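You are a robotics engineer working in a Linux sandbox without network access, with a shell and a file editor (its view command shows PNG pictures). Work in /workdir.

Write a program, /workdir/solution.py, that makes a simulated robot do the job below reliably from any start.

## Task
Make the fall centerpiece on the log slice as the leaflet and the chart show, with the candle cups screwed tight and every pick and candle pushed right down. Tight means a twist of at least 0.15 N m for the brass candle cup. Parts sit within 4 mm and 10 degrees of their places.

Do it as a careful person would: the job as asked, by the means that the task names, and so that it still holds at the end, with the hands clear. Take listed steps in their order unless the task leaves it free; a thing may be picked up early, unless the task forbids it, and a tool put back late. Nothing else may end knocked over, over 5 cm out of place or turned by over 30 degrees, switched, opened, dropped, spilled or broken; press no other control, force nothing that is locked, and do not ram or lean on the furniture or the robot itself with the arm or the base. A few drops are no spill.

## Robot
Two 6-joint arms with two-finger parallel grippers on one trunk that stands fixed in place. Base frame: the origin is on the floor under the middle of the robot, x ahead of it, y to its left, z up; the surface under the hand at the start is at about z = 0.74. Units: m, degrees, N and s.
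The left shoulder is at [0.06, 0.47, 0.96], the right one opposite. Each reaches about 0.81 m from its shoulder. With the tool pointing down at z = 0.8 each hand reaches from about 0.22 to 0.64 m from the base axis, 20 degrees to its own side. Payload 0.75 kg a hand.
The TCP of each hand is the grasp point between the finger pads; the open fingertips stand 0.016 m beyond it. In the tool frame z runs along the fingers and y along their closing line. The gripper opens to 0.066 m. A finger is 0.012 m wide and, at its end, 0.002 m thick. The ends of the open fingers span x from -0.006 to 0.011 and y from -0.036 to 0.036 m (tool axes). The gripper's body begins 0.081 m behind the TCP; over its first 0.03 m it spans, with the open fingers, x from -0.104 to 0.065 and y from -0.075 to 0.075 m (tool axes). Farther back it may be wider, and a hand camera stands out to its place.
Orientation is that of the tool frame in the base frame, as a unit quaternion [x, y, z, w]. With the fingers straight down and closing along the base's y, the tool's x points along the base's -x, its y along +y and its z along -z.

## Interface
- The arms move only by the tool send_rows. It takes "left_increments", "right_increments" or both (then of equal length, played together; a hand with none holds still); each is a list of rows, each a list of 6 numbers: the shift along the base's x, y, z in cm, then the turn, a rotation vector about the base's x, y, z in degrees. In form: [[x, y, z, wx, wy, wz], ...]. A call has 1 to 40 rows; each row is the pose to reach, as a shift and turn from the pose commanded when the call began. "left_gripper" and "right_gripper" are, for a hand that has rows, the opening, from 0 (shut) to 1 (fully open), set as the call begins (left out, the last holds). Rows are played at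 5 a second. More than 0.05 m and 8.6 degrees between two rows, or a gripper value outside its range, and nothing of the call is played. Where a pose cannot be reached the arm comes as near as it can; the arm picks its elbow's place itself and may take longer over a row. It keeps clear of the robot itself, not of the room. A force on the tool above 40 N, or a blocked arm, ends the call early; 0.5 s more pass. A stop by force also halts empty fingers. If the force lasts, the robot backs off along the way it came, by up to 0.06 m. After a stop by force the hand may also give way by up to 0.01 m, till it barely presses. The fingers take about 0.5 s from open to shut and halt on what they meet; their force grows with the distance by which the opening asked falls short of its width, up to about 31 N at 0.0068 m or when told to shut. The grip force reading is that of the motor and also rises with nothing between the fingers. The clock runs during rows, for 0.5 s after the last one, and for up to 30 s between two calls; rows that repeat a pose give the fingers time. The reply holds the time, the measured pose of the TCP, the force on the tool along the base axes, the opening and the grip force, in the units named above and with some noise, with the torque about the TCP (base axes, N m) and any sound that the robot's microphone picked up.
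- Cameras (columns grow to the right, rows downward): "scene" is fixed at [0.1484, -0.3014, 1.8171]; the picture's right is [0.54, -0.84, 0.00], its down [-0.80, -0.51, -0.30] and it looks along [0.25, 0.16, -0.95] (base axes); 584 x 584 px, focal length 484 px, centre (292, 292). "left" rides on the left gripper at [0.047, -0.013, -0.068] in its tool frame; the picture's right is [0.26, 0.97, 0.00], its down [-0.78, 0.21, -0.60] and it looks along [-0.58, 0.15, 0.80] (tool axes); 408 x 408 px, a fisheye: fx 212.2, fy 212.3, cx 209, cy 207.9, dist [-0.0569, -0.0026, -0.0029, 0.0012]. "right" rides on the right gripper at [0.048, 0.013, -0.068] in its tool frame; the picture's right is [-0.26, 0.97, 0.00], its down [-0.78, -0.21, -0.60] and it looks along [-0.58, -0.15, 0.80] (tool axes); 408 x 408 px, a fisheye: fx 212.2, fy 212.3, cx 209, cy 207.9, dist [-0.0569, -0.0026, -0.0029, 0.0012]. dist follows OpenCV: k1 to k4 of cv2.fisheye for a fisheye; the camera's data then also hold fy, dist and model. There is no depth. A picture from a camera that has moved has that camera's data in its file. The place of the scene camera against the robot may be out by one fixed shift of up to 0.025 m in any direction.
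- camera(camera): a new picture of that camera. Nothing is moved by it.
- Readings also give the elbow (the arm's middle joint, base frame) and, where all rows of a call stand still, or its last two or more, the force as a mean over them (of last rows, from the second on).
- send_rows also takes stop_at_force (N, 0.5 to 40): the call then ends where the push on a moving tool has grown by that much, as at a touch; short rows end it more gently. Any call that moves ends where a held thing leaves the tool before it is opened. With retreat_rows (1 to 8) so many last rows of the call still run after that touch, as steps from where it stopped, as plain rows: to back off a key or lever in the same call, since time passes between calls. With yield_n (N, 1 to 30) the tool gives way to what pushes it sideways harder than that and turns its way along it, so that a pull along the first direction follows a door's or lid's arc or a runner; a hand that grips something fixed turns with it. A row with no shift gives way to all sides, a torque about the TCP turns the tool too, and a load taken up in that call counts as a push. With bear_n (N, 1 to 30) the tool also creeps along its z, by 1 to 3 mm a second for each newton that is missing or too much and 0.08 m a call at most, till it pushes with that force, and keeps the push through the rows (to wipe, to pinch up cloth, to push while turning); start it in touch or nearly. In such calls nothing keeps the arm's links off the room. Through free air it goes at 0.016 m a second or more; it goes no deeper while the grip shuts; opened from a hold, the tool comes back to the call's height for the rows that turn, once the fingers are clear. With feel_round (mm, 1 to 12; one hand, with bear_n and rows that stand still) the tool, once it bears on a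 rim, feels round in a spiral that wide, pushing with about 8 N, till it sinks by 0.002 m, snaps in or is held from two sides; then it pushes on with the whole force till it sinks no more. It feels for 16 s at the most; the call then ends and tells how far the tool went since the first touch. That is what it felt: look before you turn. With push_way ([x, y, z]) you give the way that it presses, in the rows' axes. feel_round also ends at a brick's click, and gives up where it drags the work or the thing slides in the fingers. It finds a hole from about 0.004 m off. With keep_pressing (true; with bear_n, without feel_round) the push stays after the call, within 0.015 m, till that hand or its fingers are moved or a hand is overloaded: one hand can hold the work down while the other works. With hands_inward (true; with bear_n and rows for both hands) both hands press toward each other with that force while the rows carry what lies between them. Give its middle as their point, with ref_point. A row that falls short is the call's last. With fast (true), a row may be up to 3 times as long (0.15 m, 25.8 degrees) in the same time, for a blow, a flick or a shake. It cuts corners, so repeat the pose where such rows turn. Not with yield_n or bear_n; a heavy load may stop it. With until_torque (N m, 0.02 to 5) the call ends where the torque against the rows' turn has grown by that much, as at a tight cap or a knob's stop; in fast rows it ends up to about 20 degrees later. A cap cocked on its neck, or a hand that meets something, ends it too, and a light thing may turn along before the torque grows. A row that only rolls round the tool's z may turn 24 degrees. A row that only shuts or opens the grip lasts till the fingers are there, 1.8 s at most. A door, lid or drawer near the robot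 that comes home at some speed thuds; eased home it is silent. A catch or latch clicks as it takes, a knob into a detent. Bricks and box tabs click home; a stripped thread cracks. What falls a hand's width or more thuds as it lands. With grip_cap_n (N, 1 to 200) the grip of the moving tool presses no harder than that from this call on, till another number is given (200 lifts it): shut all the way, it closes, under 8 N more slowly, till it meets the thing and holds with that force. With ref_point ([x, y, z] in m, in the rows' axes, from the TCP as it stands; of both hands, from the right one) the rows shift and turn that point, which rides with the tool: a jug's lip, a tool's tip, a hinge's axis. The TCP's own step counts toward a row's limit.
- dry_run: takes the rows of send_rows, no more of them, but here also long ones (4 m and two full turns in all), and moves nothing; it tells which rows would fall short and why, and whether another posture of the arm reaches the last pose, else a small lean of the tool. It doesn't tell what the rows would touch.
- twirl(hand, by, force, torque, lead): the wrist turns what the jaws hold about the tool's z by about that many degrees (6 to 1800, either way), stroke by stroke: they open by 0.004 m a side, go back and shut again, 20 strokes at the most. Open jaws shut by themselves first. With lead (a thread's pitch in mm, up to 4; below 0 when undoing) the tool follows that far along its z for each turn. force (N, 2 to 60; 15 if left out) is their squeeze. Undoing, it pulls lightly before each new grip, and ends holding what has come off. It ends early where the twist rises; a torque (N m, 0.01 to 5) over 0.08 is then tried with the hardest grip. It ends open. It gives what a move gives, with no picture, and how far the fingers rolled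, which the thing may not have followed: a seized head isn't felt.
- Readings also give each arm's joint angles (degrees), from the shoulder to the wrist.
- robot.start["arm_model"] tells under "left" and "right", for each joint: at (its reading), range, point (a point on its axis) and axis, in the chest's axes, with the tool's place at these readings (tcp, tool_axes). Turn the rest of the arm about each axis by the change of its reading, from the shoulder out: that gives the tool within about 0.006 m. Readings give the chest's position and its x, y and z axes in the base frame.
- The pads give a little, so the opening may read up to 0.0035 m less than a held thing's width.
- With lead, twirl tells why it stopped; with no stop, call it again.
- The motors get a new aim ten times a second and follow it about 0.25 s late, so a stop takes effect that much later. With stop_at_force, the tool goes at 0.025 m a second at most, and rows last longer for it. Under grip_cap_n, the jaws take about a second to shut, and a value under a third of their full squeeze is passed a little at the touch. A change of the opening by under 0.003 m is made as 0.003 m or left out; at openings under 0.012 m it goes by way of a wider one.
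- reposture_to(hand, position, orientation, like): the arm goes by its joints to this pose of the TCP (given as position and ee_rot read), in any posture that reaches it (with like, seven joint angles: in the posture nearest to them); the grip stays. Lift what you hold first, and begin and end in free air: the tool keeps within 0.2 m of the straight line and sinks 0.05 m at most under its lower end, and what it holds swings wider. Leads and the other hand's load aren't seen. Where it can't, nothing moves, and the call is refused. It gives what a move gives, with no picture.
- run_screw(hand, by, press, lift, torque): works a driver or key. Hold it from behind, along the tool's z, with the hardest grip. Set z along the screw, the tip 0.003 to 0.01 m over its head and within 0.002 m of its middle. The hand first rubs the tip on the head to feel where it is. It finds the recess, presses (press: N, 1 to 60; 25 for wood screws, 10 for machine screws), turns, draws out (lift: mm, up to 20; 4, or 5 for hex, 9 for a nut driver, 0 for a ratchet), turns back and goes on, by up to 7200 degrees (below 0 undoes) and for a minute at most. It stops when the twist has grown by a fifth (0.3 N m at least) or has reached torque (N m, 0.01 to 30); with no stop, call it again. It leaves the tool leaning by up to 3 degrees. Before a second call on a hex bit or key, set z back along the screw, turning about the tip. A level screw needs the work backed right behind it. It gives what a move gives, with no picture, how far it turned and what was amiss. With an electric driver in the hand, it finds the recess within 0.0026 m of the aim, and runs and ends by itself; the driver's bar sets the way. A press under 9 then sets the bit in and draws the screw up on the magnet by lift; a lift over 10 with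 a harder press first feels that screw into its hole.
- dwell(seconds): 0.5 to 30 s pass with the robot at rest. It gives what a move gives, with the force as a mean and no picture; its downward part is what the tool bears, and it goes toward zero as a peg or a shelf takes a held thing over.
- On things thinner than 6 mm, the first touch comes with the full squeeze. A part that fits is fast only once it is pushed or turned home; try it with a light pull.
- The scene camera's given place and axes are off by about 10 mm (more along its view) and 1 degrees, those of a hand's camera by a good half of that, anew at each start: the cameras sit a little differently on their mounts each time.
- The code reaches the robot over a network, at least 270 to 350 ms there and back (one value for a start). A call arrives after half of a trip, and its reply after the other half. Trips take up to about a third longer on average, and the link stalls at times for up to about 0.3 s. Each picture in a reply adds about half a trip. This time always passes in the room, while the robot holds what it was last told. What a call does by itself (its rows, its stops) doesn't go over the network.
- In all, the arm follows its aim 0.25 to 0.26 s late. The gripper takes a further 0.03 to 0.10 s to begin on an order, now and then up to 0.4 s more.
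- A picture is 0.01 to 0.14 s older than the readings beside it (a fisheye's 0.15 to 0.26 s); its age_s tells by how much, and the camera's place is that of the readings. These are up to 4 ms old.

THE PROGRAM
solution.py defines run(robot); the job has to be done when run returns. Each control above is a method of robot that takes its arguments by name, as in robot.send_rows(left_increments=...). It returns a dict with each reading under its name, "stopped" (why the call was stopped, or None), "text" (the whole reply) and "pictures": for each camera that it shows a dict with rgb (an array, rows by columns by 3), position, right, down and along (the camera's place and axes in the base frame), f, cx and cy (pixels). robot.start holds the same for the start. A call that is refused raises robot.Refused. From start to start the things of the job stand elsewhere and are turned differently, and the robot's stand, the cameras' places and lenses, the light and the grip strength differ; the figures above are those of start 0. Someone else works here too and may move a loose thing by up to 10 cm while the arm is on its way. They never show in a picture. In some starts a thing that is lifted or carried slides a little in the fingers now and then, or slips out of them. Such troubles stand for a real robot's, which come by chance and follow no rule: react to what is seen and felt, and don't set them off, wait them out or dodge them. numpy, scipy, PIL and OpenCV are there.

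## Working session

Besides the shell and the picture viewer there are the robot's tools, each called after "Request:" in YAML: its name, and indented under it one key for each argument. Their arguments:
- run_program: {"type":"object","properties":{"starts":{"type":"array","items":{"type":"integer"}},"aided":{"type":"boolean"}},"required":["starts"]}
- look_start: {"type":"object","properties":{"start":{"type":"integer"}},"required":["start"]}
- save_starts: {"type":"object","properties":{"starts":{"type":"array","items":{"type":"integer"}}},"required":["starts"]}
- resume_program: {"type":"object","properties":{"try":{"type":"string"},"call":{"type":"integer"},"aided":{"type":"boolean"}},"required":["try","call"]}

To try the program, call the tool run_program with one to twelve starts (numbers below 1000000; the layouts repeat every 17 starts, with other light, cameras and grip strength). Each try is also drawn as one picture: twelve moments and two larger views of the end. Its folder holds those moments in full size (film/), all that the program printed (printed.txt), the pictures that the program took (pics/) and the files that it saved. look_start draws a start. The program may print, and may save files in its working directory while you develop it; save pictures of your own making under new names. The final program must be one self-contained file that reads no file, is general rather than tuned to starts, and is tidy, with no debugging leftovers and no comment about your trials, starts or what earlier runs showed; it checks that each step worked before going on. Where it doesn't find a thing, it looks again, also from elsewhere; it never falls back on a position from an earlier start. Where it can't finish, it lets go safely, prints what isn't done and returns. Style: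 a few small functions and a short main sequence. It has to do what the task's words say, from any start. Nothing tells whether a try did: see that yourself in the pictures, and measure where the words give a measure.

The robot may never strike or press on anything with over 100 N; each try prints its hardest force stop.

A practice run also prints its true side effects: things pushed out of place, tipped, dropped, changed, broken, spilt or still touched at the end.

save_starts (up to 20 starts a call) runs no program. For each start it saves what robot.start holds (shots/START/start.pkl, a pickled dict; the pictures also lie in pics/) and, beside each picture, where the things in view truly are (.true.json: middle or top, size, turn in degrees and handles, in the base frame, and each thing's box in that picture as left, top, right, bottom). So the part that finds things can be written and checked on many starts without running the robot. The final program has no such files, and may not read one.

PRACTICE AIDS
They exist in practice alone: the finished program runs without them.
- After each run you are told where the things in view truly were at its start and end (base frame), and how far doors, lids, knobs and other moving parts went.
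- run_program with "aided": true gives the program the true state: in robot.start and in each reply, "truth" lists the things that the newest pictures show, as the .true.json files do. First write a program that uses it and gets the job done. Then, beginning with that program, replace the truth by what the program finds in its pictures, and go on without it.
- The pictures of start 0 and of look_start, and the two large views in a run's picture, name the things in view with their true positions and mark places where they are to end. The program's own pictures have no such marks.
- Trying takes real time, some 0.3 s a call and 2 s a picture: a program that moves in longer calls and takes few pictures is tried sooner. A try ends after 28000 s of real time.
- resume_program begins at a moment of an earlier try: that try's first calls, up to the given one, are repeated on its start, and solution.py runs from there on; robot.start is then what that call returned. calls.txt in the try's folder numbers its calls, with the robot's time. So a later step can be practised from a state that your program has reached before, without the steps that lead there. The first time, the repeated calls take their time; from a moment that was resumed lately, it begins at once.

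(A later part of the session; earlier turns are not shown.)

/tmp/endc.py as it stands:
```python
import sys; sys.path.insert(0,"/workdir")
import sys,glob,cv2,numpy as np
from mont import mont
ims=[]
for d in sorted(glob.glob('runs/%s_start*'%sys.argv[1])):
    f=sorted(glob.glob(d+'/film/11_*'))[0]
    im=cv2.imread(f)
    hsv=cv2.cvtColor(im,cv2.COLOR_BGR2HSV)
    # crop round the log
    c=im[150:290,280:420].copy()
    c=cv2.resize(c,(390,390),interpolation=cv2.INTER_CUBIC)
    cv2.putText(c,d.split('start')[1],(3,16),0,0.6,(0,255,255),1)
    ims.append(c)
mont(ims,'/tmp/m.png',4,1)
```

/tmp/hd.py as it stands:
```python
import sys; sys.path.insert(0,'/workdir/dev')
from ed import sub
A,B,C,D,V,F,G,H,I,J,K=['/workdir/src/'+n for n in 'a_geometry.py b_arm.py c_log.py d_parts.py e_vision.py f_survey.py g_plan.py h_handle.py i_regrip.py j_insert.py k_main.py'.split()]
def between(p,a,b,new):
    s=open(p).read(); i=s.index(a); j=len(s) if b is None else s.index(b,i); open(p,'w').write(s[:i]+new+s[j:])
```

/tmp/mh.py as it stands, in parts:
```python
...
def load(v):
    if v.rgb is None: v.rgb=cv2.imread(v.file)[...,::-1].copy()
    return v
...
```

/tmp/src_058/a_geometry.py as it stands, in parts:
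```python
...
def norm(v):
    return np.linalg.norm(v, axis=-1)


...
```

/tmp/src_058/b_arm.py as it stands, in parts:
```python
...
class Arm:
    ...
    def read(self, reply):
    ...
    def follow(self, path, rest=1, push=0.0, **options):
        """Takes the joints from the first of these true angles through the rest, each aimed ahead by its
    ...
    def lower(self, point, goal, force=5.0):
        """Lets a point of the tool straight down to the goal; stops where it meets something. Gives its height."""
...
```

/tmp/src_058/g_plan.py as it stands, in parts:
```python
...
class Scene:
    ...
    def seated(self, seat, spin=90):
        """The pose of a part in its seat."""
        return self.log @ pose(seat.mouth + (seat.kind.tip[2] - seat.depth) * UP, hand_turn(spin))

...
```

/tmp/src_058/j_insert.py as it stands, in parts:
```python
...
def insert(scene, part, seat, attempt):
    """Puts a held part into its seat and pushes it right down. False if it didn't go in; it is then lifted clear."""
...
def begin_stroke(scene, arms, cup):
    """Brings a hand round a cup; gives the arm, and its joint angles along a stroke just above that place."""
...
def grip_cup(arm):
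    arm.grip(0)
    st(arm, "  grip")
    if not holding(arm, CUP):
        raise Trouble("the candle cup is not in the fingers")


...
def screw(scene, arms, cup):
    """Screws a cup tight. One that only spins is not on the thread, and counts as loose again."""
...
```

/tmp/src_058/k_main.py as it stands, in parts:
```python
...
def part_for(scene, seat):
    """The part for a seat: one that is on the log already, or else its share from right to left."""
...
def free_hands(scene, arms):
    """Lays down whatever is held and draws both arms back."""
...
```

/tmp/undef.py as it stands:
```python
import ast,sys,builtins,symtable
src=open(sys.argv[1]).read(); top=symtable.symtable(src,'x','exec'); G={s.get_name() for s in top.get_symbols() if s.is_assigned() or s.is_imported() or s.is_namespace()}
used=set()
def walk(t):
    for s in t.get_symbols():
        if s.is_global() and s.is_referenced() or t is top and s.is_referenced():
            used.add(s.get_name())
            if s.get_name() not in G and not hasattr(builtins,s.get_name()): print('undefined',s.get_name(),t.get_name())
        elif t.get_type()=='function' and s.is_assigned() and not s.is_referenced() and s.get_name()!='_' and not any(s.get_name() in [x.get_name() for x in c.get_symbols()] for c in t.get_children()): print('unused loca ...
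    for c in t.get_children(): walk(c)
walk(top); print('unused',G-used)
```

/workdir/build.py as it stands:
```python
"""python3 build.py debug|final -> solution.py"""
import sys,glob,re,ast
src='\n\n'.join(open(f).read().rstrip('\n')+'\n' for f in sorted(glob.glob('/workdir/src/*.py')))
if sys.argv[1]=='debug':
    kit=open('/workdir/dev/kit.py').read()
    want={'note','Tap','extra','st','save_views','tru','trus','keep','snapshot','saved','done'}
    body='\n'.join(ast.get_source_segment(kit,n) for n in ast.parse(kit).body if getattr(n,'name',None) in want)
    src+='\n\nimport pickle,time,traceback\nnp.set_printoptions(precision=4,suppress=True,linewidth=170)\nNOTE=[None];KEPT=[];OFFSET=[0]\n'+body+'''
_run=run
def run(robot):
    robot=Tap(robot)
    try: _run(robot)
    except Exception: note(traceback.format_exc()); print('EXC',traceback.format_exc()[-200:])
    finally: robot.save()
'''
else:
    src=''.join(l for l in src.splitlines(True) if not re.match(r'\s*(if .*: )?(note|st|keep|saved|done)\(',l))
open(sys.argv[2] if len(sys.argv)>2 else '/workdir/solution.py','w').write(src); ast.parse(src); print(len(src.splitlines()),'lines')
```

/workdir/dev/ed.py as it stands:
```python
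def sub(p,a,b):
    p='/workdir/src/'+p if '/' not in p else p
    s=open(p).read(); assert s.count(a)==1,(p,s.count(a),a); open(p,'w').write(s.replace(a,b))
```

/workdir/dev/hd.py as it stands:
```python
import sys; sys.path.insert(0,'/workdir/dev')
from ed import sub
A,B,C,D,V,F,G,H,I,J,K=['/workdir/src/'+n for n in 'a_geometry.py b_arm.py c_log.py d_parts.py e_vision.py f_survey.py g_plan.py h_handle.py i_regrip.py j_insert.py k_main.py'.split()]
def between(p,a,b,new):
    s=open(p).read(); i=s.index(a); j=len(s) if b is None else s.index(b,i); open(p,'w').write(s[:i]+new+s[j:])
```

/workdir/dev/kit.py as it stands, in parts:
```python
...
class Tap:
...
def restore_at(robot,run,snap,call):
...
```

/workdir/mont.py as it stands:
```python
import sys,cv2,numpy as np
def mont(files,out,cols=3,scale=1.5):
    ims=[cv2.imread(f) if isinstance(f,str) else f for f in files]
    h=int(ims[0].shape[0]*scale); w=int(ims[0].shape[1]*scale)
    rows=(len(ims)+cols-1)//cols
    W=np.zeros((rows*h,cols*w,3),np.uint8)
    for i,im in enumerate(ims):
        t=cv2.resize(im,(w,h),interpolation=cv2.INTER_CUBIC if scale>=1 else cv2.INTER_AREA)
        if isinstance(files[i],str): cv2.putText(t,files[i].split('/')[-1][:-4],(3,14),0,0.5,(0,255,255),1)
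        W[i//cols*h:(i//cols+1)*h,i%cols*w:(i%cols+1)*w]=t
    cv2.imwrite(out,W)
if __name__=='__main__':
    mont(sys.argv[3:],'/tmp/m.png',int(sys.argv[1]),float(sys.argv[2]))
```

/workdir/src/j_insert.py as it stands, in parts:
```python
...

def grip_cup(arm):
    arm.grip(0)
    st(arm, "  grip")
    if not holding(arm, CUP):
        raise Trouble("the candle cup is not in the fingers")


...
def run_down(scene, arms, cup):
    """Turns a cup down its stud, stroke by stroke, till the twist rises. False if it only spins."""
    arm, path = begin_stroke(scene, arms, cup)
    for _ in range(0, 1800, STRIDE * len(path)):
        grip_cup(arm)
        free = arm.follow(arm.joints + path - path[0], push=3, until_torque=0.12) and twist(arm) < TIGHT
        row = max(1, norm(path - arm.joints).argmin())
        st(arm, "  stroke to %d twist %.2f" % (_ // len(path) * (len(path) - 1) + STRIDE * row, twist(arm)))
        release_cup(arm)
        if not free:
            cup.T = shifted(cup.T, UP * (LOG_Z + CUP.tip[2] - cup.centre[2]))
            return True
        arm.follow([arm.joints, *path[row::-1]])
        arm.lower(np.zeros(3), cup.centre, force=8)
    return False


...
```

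```bash
cd /workdir && sed -n 52,138p runs/059_start434/notes.txt | grep -v "creep\|there" | cut -c1-150; sed -n 72,115p runs/059_start434/notes.txt | grep creep | awk '{printf "%s ", $2}'; python3 /tmp/endc.py 059
```

```text
  holes [ 0  6  7 10 11 12] [-0.4  0.4 -1.7]
  grip p [532.2 -24.6 795.4] tilt 26.8 F [-2.7 -0.4  2.1] Tq [0.03, 0.02, 0.02] w 0.027 23.1 
  stroke to 90 twist -0.06 p [532.  -24.7 795.2] tilt 26.7 F [ 0.4 -2.4 -2.7] Tq [0.2, -0.06, 0.03] w 0.027 23.3 
  grip p [531.1 -25.3 798.4] tilt 26.1 F [-6.4 -5.1  2.3] Tq [0.04, -0.27, -0.02] w 0.027 23.0 
  stroke to 180 twist -0.09 p [531.3 -25.5 798.3] tilt 27.1 F [-1.2 -4.3 -2.9] Tq [0.29, 0.01, 0.05] w 0.027 23.3 
  grip p [531.  -23.7 795.2] tilt 26.3 F [-4.6 -2.7  0.2] Tq [0.06, -0.09, -0.07] w 0.027 23.3 
  stroke to 270 twist -0.04 p [532.5 -26.8 795.1] tilt 26.7 F [-2.8 -6.4  0.1] Tq [0.2, -0.05, 0.06] w 0.027 22.8 
  grip p [529.9 -23.4 798. ] tilt 26.5 F [-3.  -2.   4.6] Tq [-0.12, 0.04, 0.02] w 0.027 23.1 
  stroke to 360 twist 0.08 p [533.  -28.6 798. ] tilt 26.7 F [ 2.5 -1.4 -0.9] Tq [-0.03, 0.05, 0.07] w 0.027 22.7 
  grip p [528.9 -23.6 797.2] tilt 26.0 F [-2.3 -1.6  4.6] Tq [-0.15, 0.19, 0.0] w 0.027 23.0 
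  stroke to 450 twist -0.01 p [533.6 -29.  797.5] tilt 26.8 F [-1.5 -6.4  0.5] Tq [0.19, -0.02, 0.08] w 0.027 22.4 
  grip p [528.5 -21.5 797.6] tilt 26.7 F [-5.  -3.3  1.7] Tq [0.04, 0.06, 0.03] w 0.0258 23.1 
  stroke to 540 twist 0.03 p [535.9 -32.  797.7] tilt 26.5 F [ -4.9 -10.4   1.3] Tq [0.22, -0.06, 0.15] w 0.0251 22.5 
  grip p [526.  -21.2 794.9] tilt 26.1 F [-1.   0.6 -0.5] Tq [0.03, 0.06, -0.09] w 0.0243 23.0 
  stroke to 630 twist 0.04 p [534.6 -34.6 794.9] tilt 26.7 F [ -4.2 -12.2   0.7] Tq [0.11, 0.02, 0.1] w 0.0243 23.1 
  grip p [523.1 -16.9 797.1] tilt 25.8 F [-3.4  1.9  5.8] Tq [-0.17, -0.05, -0.12] w 0.022 22.9 
   [341 stopped: stopped in row 15 (right hand): the torque grew by the amount asked; the commanded pose is now the measured one]
  stroke to 720 twist -0.04 p [541.2 -37.4 796.8] tilt 27.1 F [3.8 2.8 3.6] Tq [0.02, 0.1, -0.04] w 0.0201 23.0 stopped in row 15 (right hand): the to
  screw right 16 27.000000000224922
  holes [ 6  8 10 11 12] [-13.1 -12.3 -62.5]
  grip p [517.9 -36.9 795.2] tilt 27.0 F [-1.3 -0.2  1.5] Tq [0.04, -0.05, -0.04] w 0.0274 23.2 
  screw right 18 21.00000000029856
  holes [ 0  6  7  9 10 11 12] [ -4.   -2.2 -14.6]
  grip p [513.7 -41.2 791.1] tilt 20.4 F [-2.2 -2.1  0.1] Tq [-0.06, -0.17, -0.07] w 0.0274 23.3 
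  stroke to 102 twist -0.02 p [512.7 -41.  790.4] tilt 21.5 F [-0.5 -2.6  0.1] Tq [0.24, -0.09, 0.08] w 0.0274 23.2 
  grip p [513.4 -39.6 794.9] tilt 21.2 F [ 0.3 -1.1  4.9] Tq [-0.12, 0.02, -0.04] w 0.0274 22.9 
  stroke to 204 twist -0.01 p [514.9 -41.1 794.7] tilt 20.9 F [-1.6 -3.7 -0.5] Tq [0.12, -0.08, 0.04] w 0.0274 23.0 
  grip p [513.6 -39.2 794.4] tilt 21.2 F [-4.5 -3.5  1. ] Tq [0.12, -0.11, -0.03] w 0.027 22.5 
   [437 stopped: stopped in row 16 (right hand): the torque grew by the amount asked; the commanded pose is now the measured one]
  stroke to 294 twist -0.13 p [515.9 -40.6 793.6] tilt 20.5 F [0.5 1.9 4.4] Tq [-0.2, 0.0, -0.21] w 0.027 22.5 stopped in row 16 (right hand): the tor
  screw right 20 21.00000000029856
  holes [ 0  1  6  9 10 11 12] [-0.3 -0.4 -1.6]
  grip p [514.  -41.5 789.8] tilt 20.6 F [5.1 3.1 3. ] Tq [-0.07, 0.05, 0.06] w 0.0274 22.9 
  DONE candle cup [514. -40. 795.] 
SNAP 466 t=923 cpu=39
0.09 0.03 0.05 0.07 0.09 0.13 0.08 0.13 0.04 -0.01 0.03 0.10 0.04 0.03 0.05 0.07 0.06 0.05 0.06 0.09 0.08 0.08 0.11 0.05 0.04 0.08 0.06 0.06 0.13 0.10 0.08 0.08 0.05 0.06 0.03 0.04 0.07 0.06 0.12 
```

View /tmp/m.png

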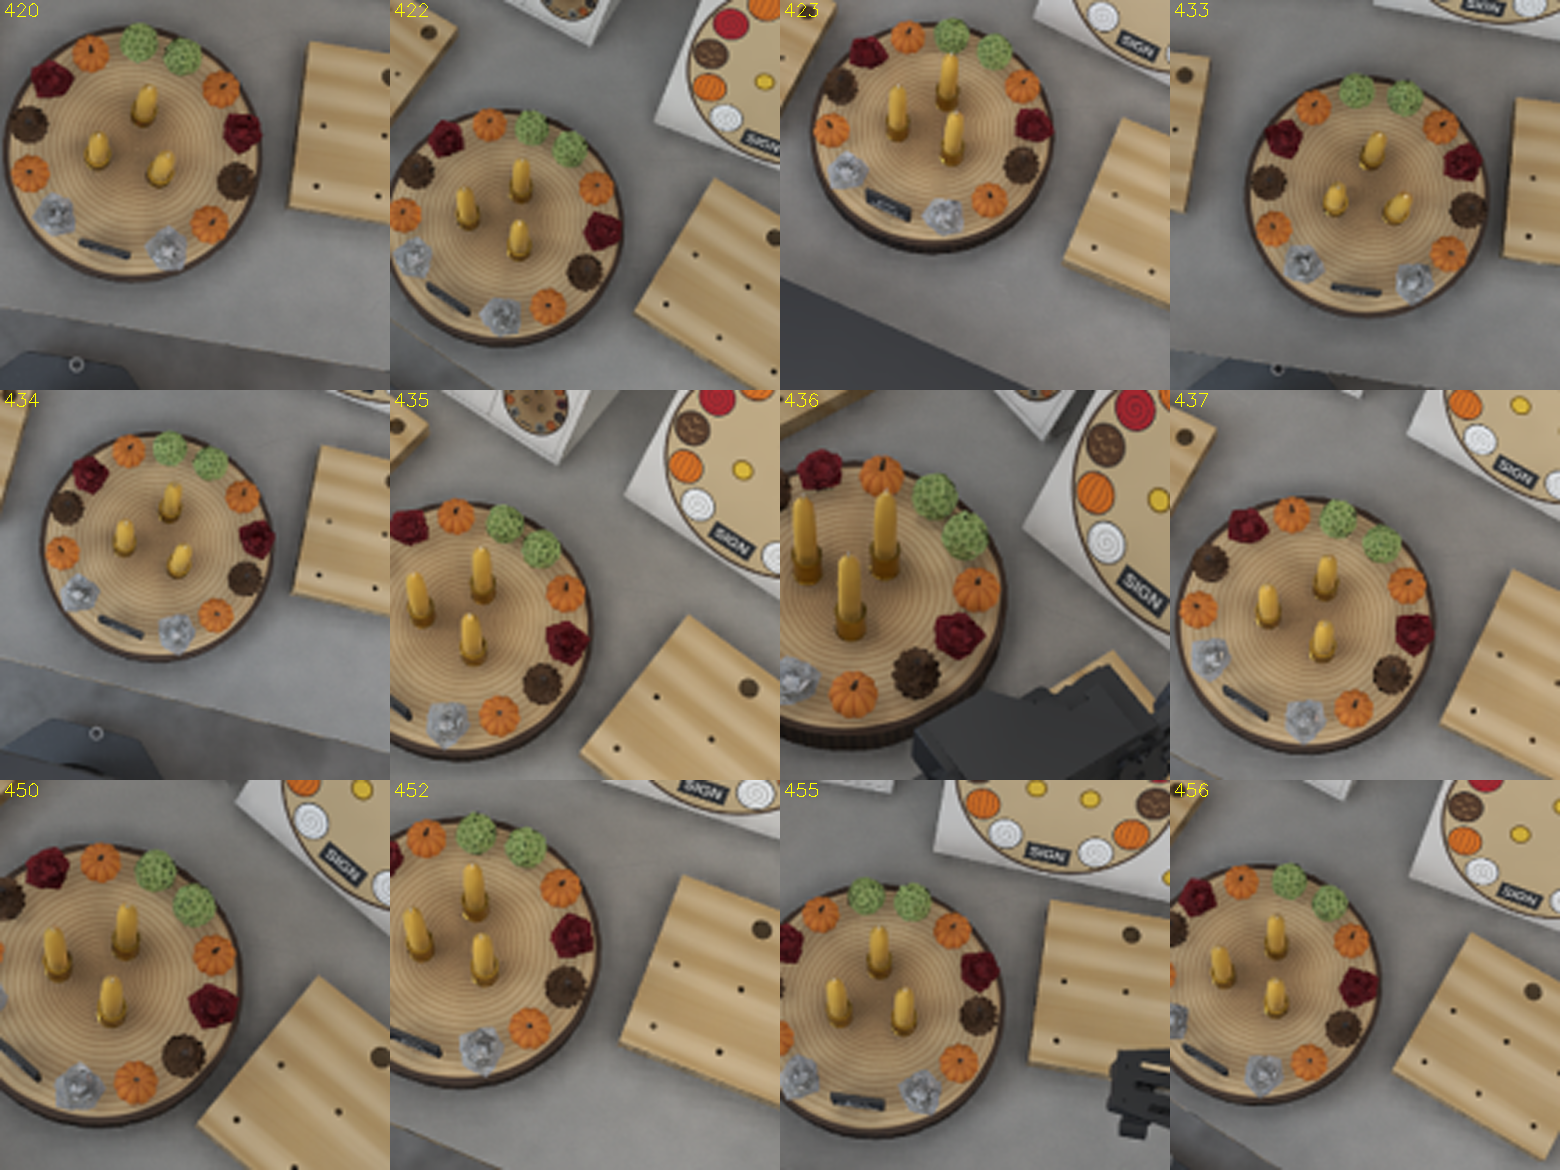

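```bash
cd /workdir && python3 - <<'EOF'
import re,glob,numpy as np
rows=[]; allD=[]
for f in sorted(glob.glob('runs/05[569]_start*/notes.txt')):
    D=[];g=None
    for l in open(f):
        m=re.search(r' p \[([^\]]*)\]',l)
        if l.startswith('  grip p'): g=np.array(m.group(1).split(),float)
        elif l.startswith('  stroke'):
            d=np.linalg.norm((np.array(m.group(1).split(),float)-g)[:2])
            D.append((d,'stopped' in l))
        elif l.startswith('  holes') and D:
            s=np.array(re.findall(r'\[([^\]]*)\]',l)[1].split(),float)
            free=[d for d,st in D if not st]; allD+=free
            rows.append((np.hypot(*s[:2]),f[5:17],np.round([d for d,_ in D]).astype(int))); D=[]
print(len(rows),'screwings; free stroke drift percentiles 50/90/97/99',np.percentile(allD,[50,90,97,99]).round(1))
print('log shift percentiles',np.percentile([r[0] for r in rows],[50,90,97,99]).round(1))
for r in sorted(rows,key=lambda r:-r[0])[:9]: print('%.1f'%r[0],*r[1:])
EOF
n=$(grep -n TROUBLE runs/059_start422/notes.txt | head -1 | cut -d: -f1); p=$(head -$n runs/059_start422/notes.txt | grep -n "^plan" | tail -1 | cut -d: -f1); sed -n "$p,${n}p" runs/059_start422/notes.txt | grep "plan\|hold:\|pushed\|unseen\|holes\|gripped" | cut -c1-125; echo; grep -B5 -A1 "stopped on its way" runs/059_start423/notes.txt | cut -c1-190
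```

```text
83 screwings; free stroke drift percentiles 50/90/97/99 [1.4 3.4 5.1 8.1]
log shift percentiles [ 0.5  2.2  4.8 15.5]
18.0 059_start434 [ 0  0  3  6  7 13 16 27]
14.9 055_start9/n [ 1  1  4  2  5  4  4  7 10 16 18 13]
5.4 059_start435 [4 4 8 8 4]
4.1 059_start422 [2 1 1 3 2 2 1 3 1 2]
4.0 059_start455 [2 5 2]
3.7 059_start450 [1 4 1 1 0 1 3 2 3 2]
2.6 059_start434 [3 2 2 1 3]
2.2 056_start413 [1 1 2 2 2 1 3 2 5 2]
2.2 055_start5/n [2 0 1 2 1 2 0 1 1 1]
plan pine cone left  [inf 1.4]
  gripped p [542.3 148.  799.1] tilt 6.9 F [-0.4  0.4  2.6] Tq [-0.07, 0.0, 0.0] w 0.0421 22.7 
  hold: likeness 0.97 centre [ 0.1 -0.1  1.9] tip [-2.5 -0.6 50.8] axis [-0.054 -0.011  0.998]
  holes [9] [-0.1 -0.6  0.3]
  pushed 11.8 p [448.   42.9 814.7] tilt 2.9 F [3.1 1.  9.2] Tq [0.03, -0.01, -0.02] w 0.04 23.9 
  hold: likeness 0.96 centre [ 4.4 -1.1 -1.2] tip [-19.8   4.4  41. ] axis [-0.494  0.113  0.862]
  unseen
  hold: likeness 0.96 centre [ 3.9 -0.3 -2.2] tip [-19.9   4.7  40.3] axis [-0.485  0.103  0.868]
  unseen
  hold: likeness 0.96 centre [ 3.6 -0.5 -2. ] tip [-20.2   4.9  40.4] axis [-0.486  0.11   0.867]
  unseen
  hold: likeness 0.96 centre [ 4.7 -0.  -1.5] tip [-20.5   5.1  40.2] axis [-0.514  0.104  0.851]
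  unseen
  hold: likeness 0.96 centre [ 4.5 -0.7 -1.4] tip [-20.8   5.   40.2] axis [-0.516  0.116  0.849]
  unseen

  at part p [ 308.2 -415.3  763.1] tilt 7.1 F [0.  1.5 0.5] Tq [-0.01, -0.02, 0.0] w 0.0474 0.0 
  gripped p [ 307.9 -415.5  762.8] tilt 7.1 F [-0.2  0.6  1.7] Tq [0.01, -0.1, -0.01] w 0.0272 29.0 
  lifted p [ 307.9 -414.4  804.1] tilt 7.6 F [-0.4 -0.3 -2.5] Tq [0.03, -0.03, -0.02] w 0.0272 28.8 
  pre [-0.4  0.2  0. ] [-0.123 -0.006  0.992]
   [371 stopped: stopped in row 5 (right hand): the held thing left the tool; the commanded pose is now the measured one]
TROUBLE the arm was stopped on its way
  log 11 [-0.6027 -0.2633]
```

```bash
cd /workdir && cat > /tmp/e3.py <<'EOF'
exec(open('/workdir/dev/hd.py').read())
sub(J,'''        grip_cup(arm)
        free = arm.follow(''','''        grip_cup(arm)
        start = arm.tool
        free = arm.follow(''')
sub(J,'''        row = max(1, norm(path - arm.joints).argmin())
''','''        row, drift = max(1, norm(path - arm.joints).argmin()), norm((arm.tool - start)[:2, 3])
''')
sub(J,'''        arm.follow([arm.joints, *path[row::-1]])
        arm.lower(np.zeros(3), cup.centre, force=8)
''','''        if drift > 0.0045:  # a grip off the stud's axis drags the log along, so the hand looks again
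            arm, path = begin_stroke(scene, arms, cup)
        else:
            arm.follow([arm.joints, *path[row::-1]])
            arm.lower(np.zeros(3), cup.centre, force=8)
''')
EOF
python3 /tmp/e3.py; ls runs/059_start434/snap* | head -2; python3 - <<'EOF'
import pickle
log=pickle.load(open('/workdir/runs/059_start434/log.pkl','rb'))[1]
idx=[i for i,(n,k,r) in enumerate(log[:345]) if 'until_torque' in k]; print([i+1 for i in idx])
for i in range(idx[2],idx[2]+4): print(i+1,log[i][0],{a:b for a,b in log[i][1].items() if 'incr' not in a},log[i][2]['right_gripper_width'])
EOF
```

```text
runs/059_start434/snap0162.pkl
runs/059_start434/snap0466.pkl
[246, 260, 272, 286, 298, 313, 324, 341]
272 send_rows {'until_torque': 0.12} 0.027
273 send_rows {} 0.027
274 send_rows {'grip_cap_n': 200, 'right_gripper': 0.6363636363636364} 0.0418
275 send_rows {} 0.0418
```

```bash
cd /workdir && python3 build.py final keep/final_060.py && cat > solution.py <<'EOF'
import sys; sys.path.insert(0,'/workdir/dev')
from kit import *
import kit
def run(robot):
    robot=Tap(robot)
    scene,arms=restore_at(robot,'/workdir/runs/059_start434',162,284)
    seat=scene.seats[0]; cup=part_for(scene,seat)
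    cup.seat=seat; cup.T=scene.seated(seat); cup.T[:2,3]=[0.5318,-0.0246]
    real=kit.reach_for
    def once(*a): kit.reach_for=real
    kit.reach_for=once
    try: screw(scene,arms,cup)
    except Trouble as t: print('TROUBLE',t)
    print('seated',cup.seat is seat)
    free_hands(scene,arms)
EOF
```

```text
1832 lines
```

Request:
resume_program:
  try: "059_start434"
  call: 284
  aided: true

```text
start 434: the program ran to its end; ended at 875 s after 143 calls; force stops 0; side effects: none; picture: runs/060_start434/film.png
truly, at the start (base frame, m): drilled log slice middle [0.491, -0.022, 0.76], turned -94.0 degrees; green hydrangea pick middle [0.55, -0.248, 0.783], turned -90.0 degrees; orange pumpkin pick middle [0.55, -0.32, 0.782], turned -43.0 degrees; red rose pick middle [0.607, -0.454, 0.753], turned -93.0 degrees; pine cone pick middle [0.477, -0.246, 0.787], turned 51.0 degrees; orange pumpkin pick middle [0.439, -0.405, 0.774], turned -39.0 degrees; white rose pick middle [0.48, -0.321, 0.777], turned 145.0 degrees; white rose pick middle [0.48, 0.198, 0.777], turned -168.0 degrees; orange pumpkin pick middle [0.606, 0.424, 0.774], turned 160.0 degrees; pine cone pick middle [0.55, 0.197, 0.787], turned -74.0 degrees; red rose pick middle [0.4, 0.378, 0.753], turned 57.0 degrees; orange pumpkin pick middle [0.478, 0.27, 0.782], turned 20.0 degrees; green hydrangea pick middle [0.55, 0.27, 0.783], turned 67.0 degrees; little chalk sign middle [0.621, 0.27, 0.782], turned -90.0 degrees; yellow taper candle middle [0.622, -0.32, 0.807], turned -90.0 degrees; yellow taper candle middle [0.622, 0.198, 0.807], turned -90.0 degrees
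truly, at the end (base frame, m): drilled log slice middle [0.485, -0.029, 0.76], turned -96.0 degrees; green hydrangea pick middle [0.55, -0.248, 0.783], turned -90.0 degrees; orange pumpkin pick middle [0.55, -0.32, 0.782], turned -43.0 degrees; red rose pick middle [0.607, -0.454, 0.753], turned -93.0 degrees; pine cone pick middle [0.477, -0.246, 0.787], turned 51.0 degrees; orange pumpkin pick middle [0.439, -0.405, 0.774], turned -39.0 degrees; white rose pick middle [0.48, -0.321, 0.777], turned 145.0 degrees; white rose pick middle [0.48, 0.198, 0.777], turned -168.0 degrees; orange pumpkin pick middle [0.606, 0.424, 0.774], turned 160.0 degrees; pine cone pick middle [0.55, 0.197, 0.787], turned -74.0 degrees; red rose pick middle [0.4, 0.378, 0.753], turned 57.0 degrees; orange pumpkin pick middle [0.478, 0.27, 0.782], turned 20.0 degrees; green hydrangea pick middle [0.55, 0.27, 0.783], turned 67.0 degrees; little chalk sign middle [0.621, 0.27, 0.782], turned -90.0 degrees; yellow taper candle middle [0.622, -0.32, 0.807], turned -90.0 degrees; yellow taper candle middle [0.622, 0.198, 0.807], turned -90.0 degrees
seated True
```

```bash
cd /workdir && cp keep/final_058.py solution.py; grep -v creep runs/060_start434/notes.txt | cut -c1-125; grep creep runs/060_start434/notes.txt | awk '{printf "%s ", $2}'
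```

```text
[array([-0.3,  1.1, -0.6, -0.1,  0.1,  0.6]), array([-0.1, -0.1,  0.4,  0. , -0.3, -0.1])]
  screw right 16 27.000000000224922
  grip p [530.  -23.4 798. ] tilt 26.5 F [-2.6 -2.   4.1] Tq [-0.12, 0.06, -0.01] w 0.027 22.7 
  stroke to 90 twist -0.03 p [534.1 -27.7 797.9] tilt 27.8 F [-0.2 -4.5 -0.1] Tq [0.19, 0.0, 0.07] w 0.027 22.9 
  screw right 16 27.000000000224922
  holes [ 6  7  8 10 11 12] [ -3.2  -2.7 -14.6]
  there: likeness 0.89 change [1.3 0.  0.1]
  grip p [530.  -27.9 797.2] tilt 27.7 F [1.2 0.7 3.8] Tq [-0.06, -0.05, 0.04] w 0.027 23.6 
  stroke to 180 twist -0.04 p [528.4 -29.4 797.2] tilt 27.2 F [-1.5 -3.8 -1.2] Tq [0.24, -0.07, 0.08] w 0.027 23.0 
  grip p [529.1 -26.7 797.6] tilt 27.5 F [-0.8 -1.1  6.4] Tq [-0.15, 0.03, 0.04] w 0.027 22.8 
  stroke to 270 twist -0.02 p [531.6 -29.3 797.7] tilt 26.7 F [ 1.  -2.   0.7] Tq [0.2, -0.1, 0.08] w 0.027 22.9 
  grip p [529.3 -27.6 798.1] tilt 27.3 F [-1.1 -2.8  4.2] Tq [-0.16, 0.05, 0.07] w 0.027 23.1 
  stroke to 360 twist 0.00 p [530.3 -29.4 798.1] tilt 26.8 F [ 1.5  0.3 -2. ] Tq [0.15, 0.0, 0.08] w 0.027 22.6 
  grip p [529.  -27.8 796.2] tilt 27.3 F [-4.7 -2.3  2. ] Tq [0.05, -0.14, -0.02] w 0.027 23.3 
  stroke to 450 twist -0.06 p [530.5 -29.5 796.2] tilt 26.8 F [ 0.3 -1.6 -1.9] Tq [0.21, -0.02, 0.04] w 0.027 23.1 
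  grip p [529.6 -26.3 797.6] tilt 27.9 F [-0.1 -0.2  4.1] Tq [-0.09, 0.08, -0.01] w 0.027 22.7 
  stroke to 540 twist -0.04 p [531.3 -30.8 797.5] tilt 26.6 F [-1.1 -2.9  0.1] Tq [0.22, -0.03, 0.06] w 0.027 23.2 
  screw right 18 32.0000000001834
  holes [ 0  6  7  8  9 10 11 12] [ -1.5  -2.7 -11.3]
  there: likeness 0.90 change [-0.1 -0.6 -0.4]
  grip p [528.1 -32.8 797.3] tilt 32.5 F [-3.  -1.3  1.3] Tq [0.02, 0.02, -0.04] w 0.0274 23.0 
  stroke to 646 twist -0.08 p [525.  -31.7 797.5] tilt 31.6 F [-1.2 -3.6 -0.3] Tq [0.26, -0.1, 0.07] w 0.027 22.5 
  grip p [527.4 -31.8 798.9] tilt 32.7 F [-0.2 -0.5  4. ] Tq [-0.04, -0.01, 0.07] w 0.0277 22.9 
  stroke to 731 twist -0.02 p [526.8 -32.7 798.9] tilt 32.0 F [ 1.3 -0.9 -1.2] Tq [0.21, -0.04, 0.11] w 0.0277 23.3 
  grip p [526.7 -30.8 798. ] tilt 32.7 F [-4.8 -2.7 -0.5] Tq [0.08, -0.01, -0.02] w 0.027 22.8 
   [122 stopped: stopped in row 11 (right hand): the torque grew by the amount asked; the commanded pose is now the measured 
  stroke to 774 twist -0.12 p [528.3 -31.8 797.7] tilt 31.4 F [-0.7  0.9  0.6] Tq [-0.06, 0.0, -0.17] w 0.027 23.0 stopped in
  screw right 18 27.000000000224922
  holes [ 0  6  7  9 10 11 12] [-1.3 -2.  -9.3]
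  there: likeness 0.90 change [0.2 1.1 0.7]
  grip p [526.5 -32.  795.4] tilt 27.2 F [0.9 0.8 4.3] Tq [-0.13, 0.05, 0.15] w 0.027 23.1 
0.18 0.27 0.24 
```

```bash
cd /workdir && python3 build.py final && cmp solution.py keep/final_060.py && cp -r src keep/src_060 && python3 /tmp/undef.py solution.py | grep -v "unused local"; diff keep/final_058.py solution.py; grep -nE "open\(|pickle|truth|note\(|\bst\(|import " solution.py
```

```text
1832 lines
unused {'run'}
1682a1683
>         start = arm.tool
1684c1685
<         row = max(1, norm(path - arm.joints).argmin())
---
>         row, drift = max(1, norm(path - arm.joints).argmin()), norm((arm.tool - start)[:2, 3])
1689,1690c1690,1694
<         arm.follow([arm.joints, *path[row::-1]])
<         arm.lower(np.zeros(3), cup.centre, force=8)
---
>         if drift > 0.0045:  # a grip off the stud's axis drags the log along, so the hand looks again
>             arm, path = begin_stroke(scene, arms, cup)
>         else:
>             arm.follow([arm.joints, *path[row::-1]])
>             arm.lower(np.zeros(3), cup.centre, force=8)
2:from functools import lru_cache
3:from itertools import takewhile
5:import cv2
6:import numpy as np
7:from scipy import ndimage
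8:from scipy.optimize import least_squares
9:from scipy.spatial.distance import cdist
10:from scipy.spatial.transform import Rotation
```

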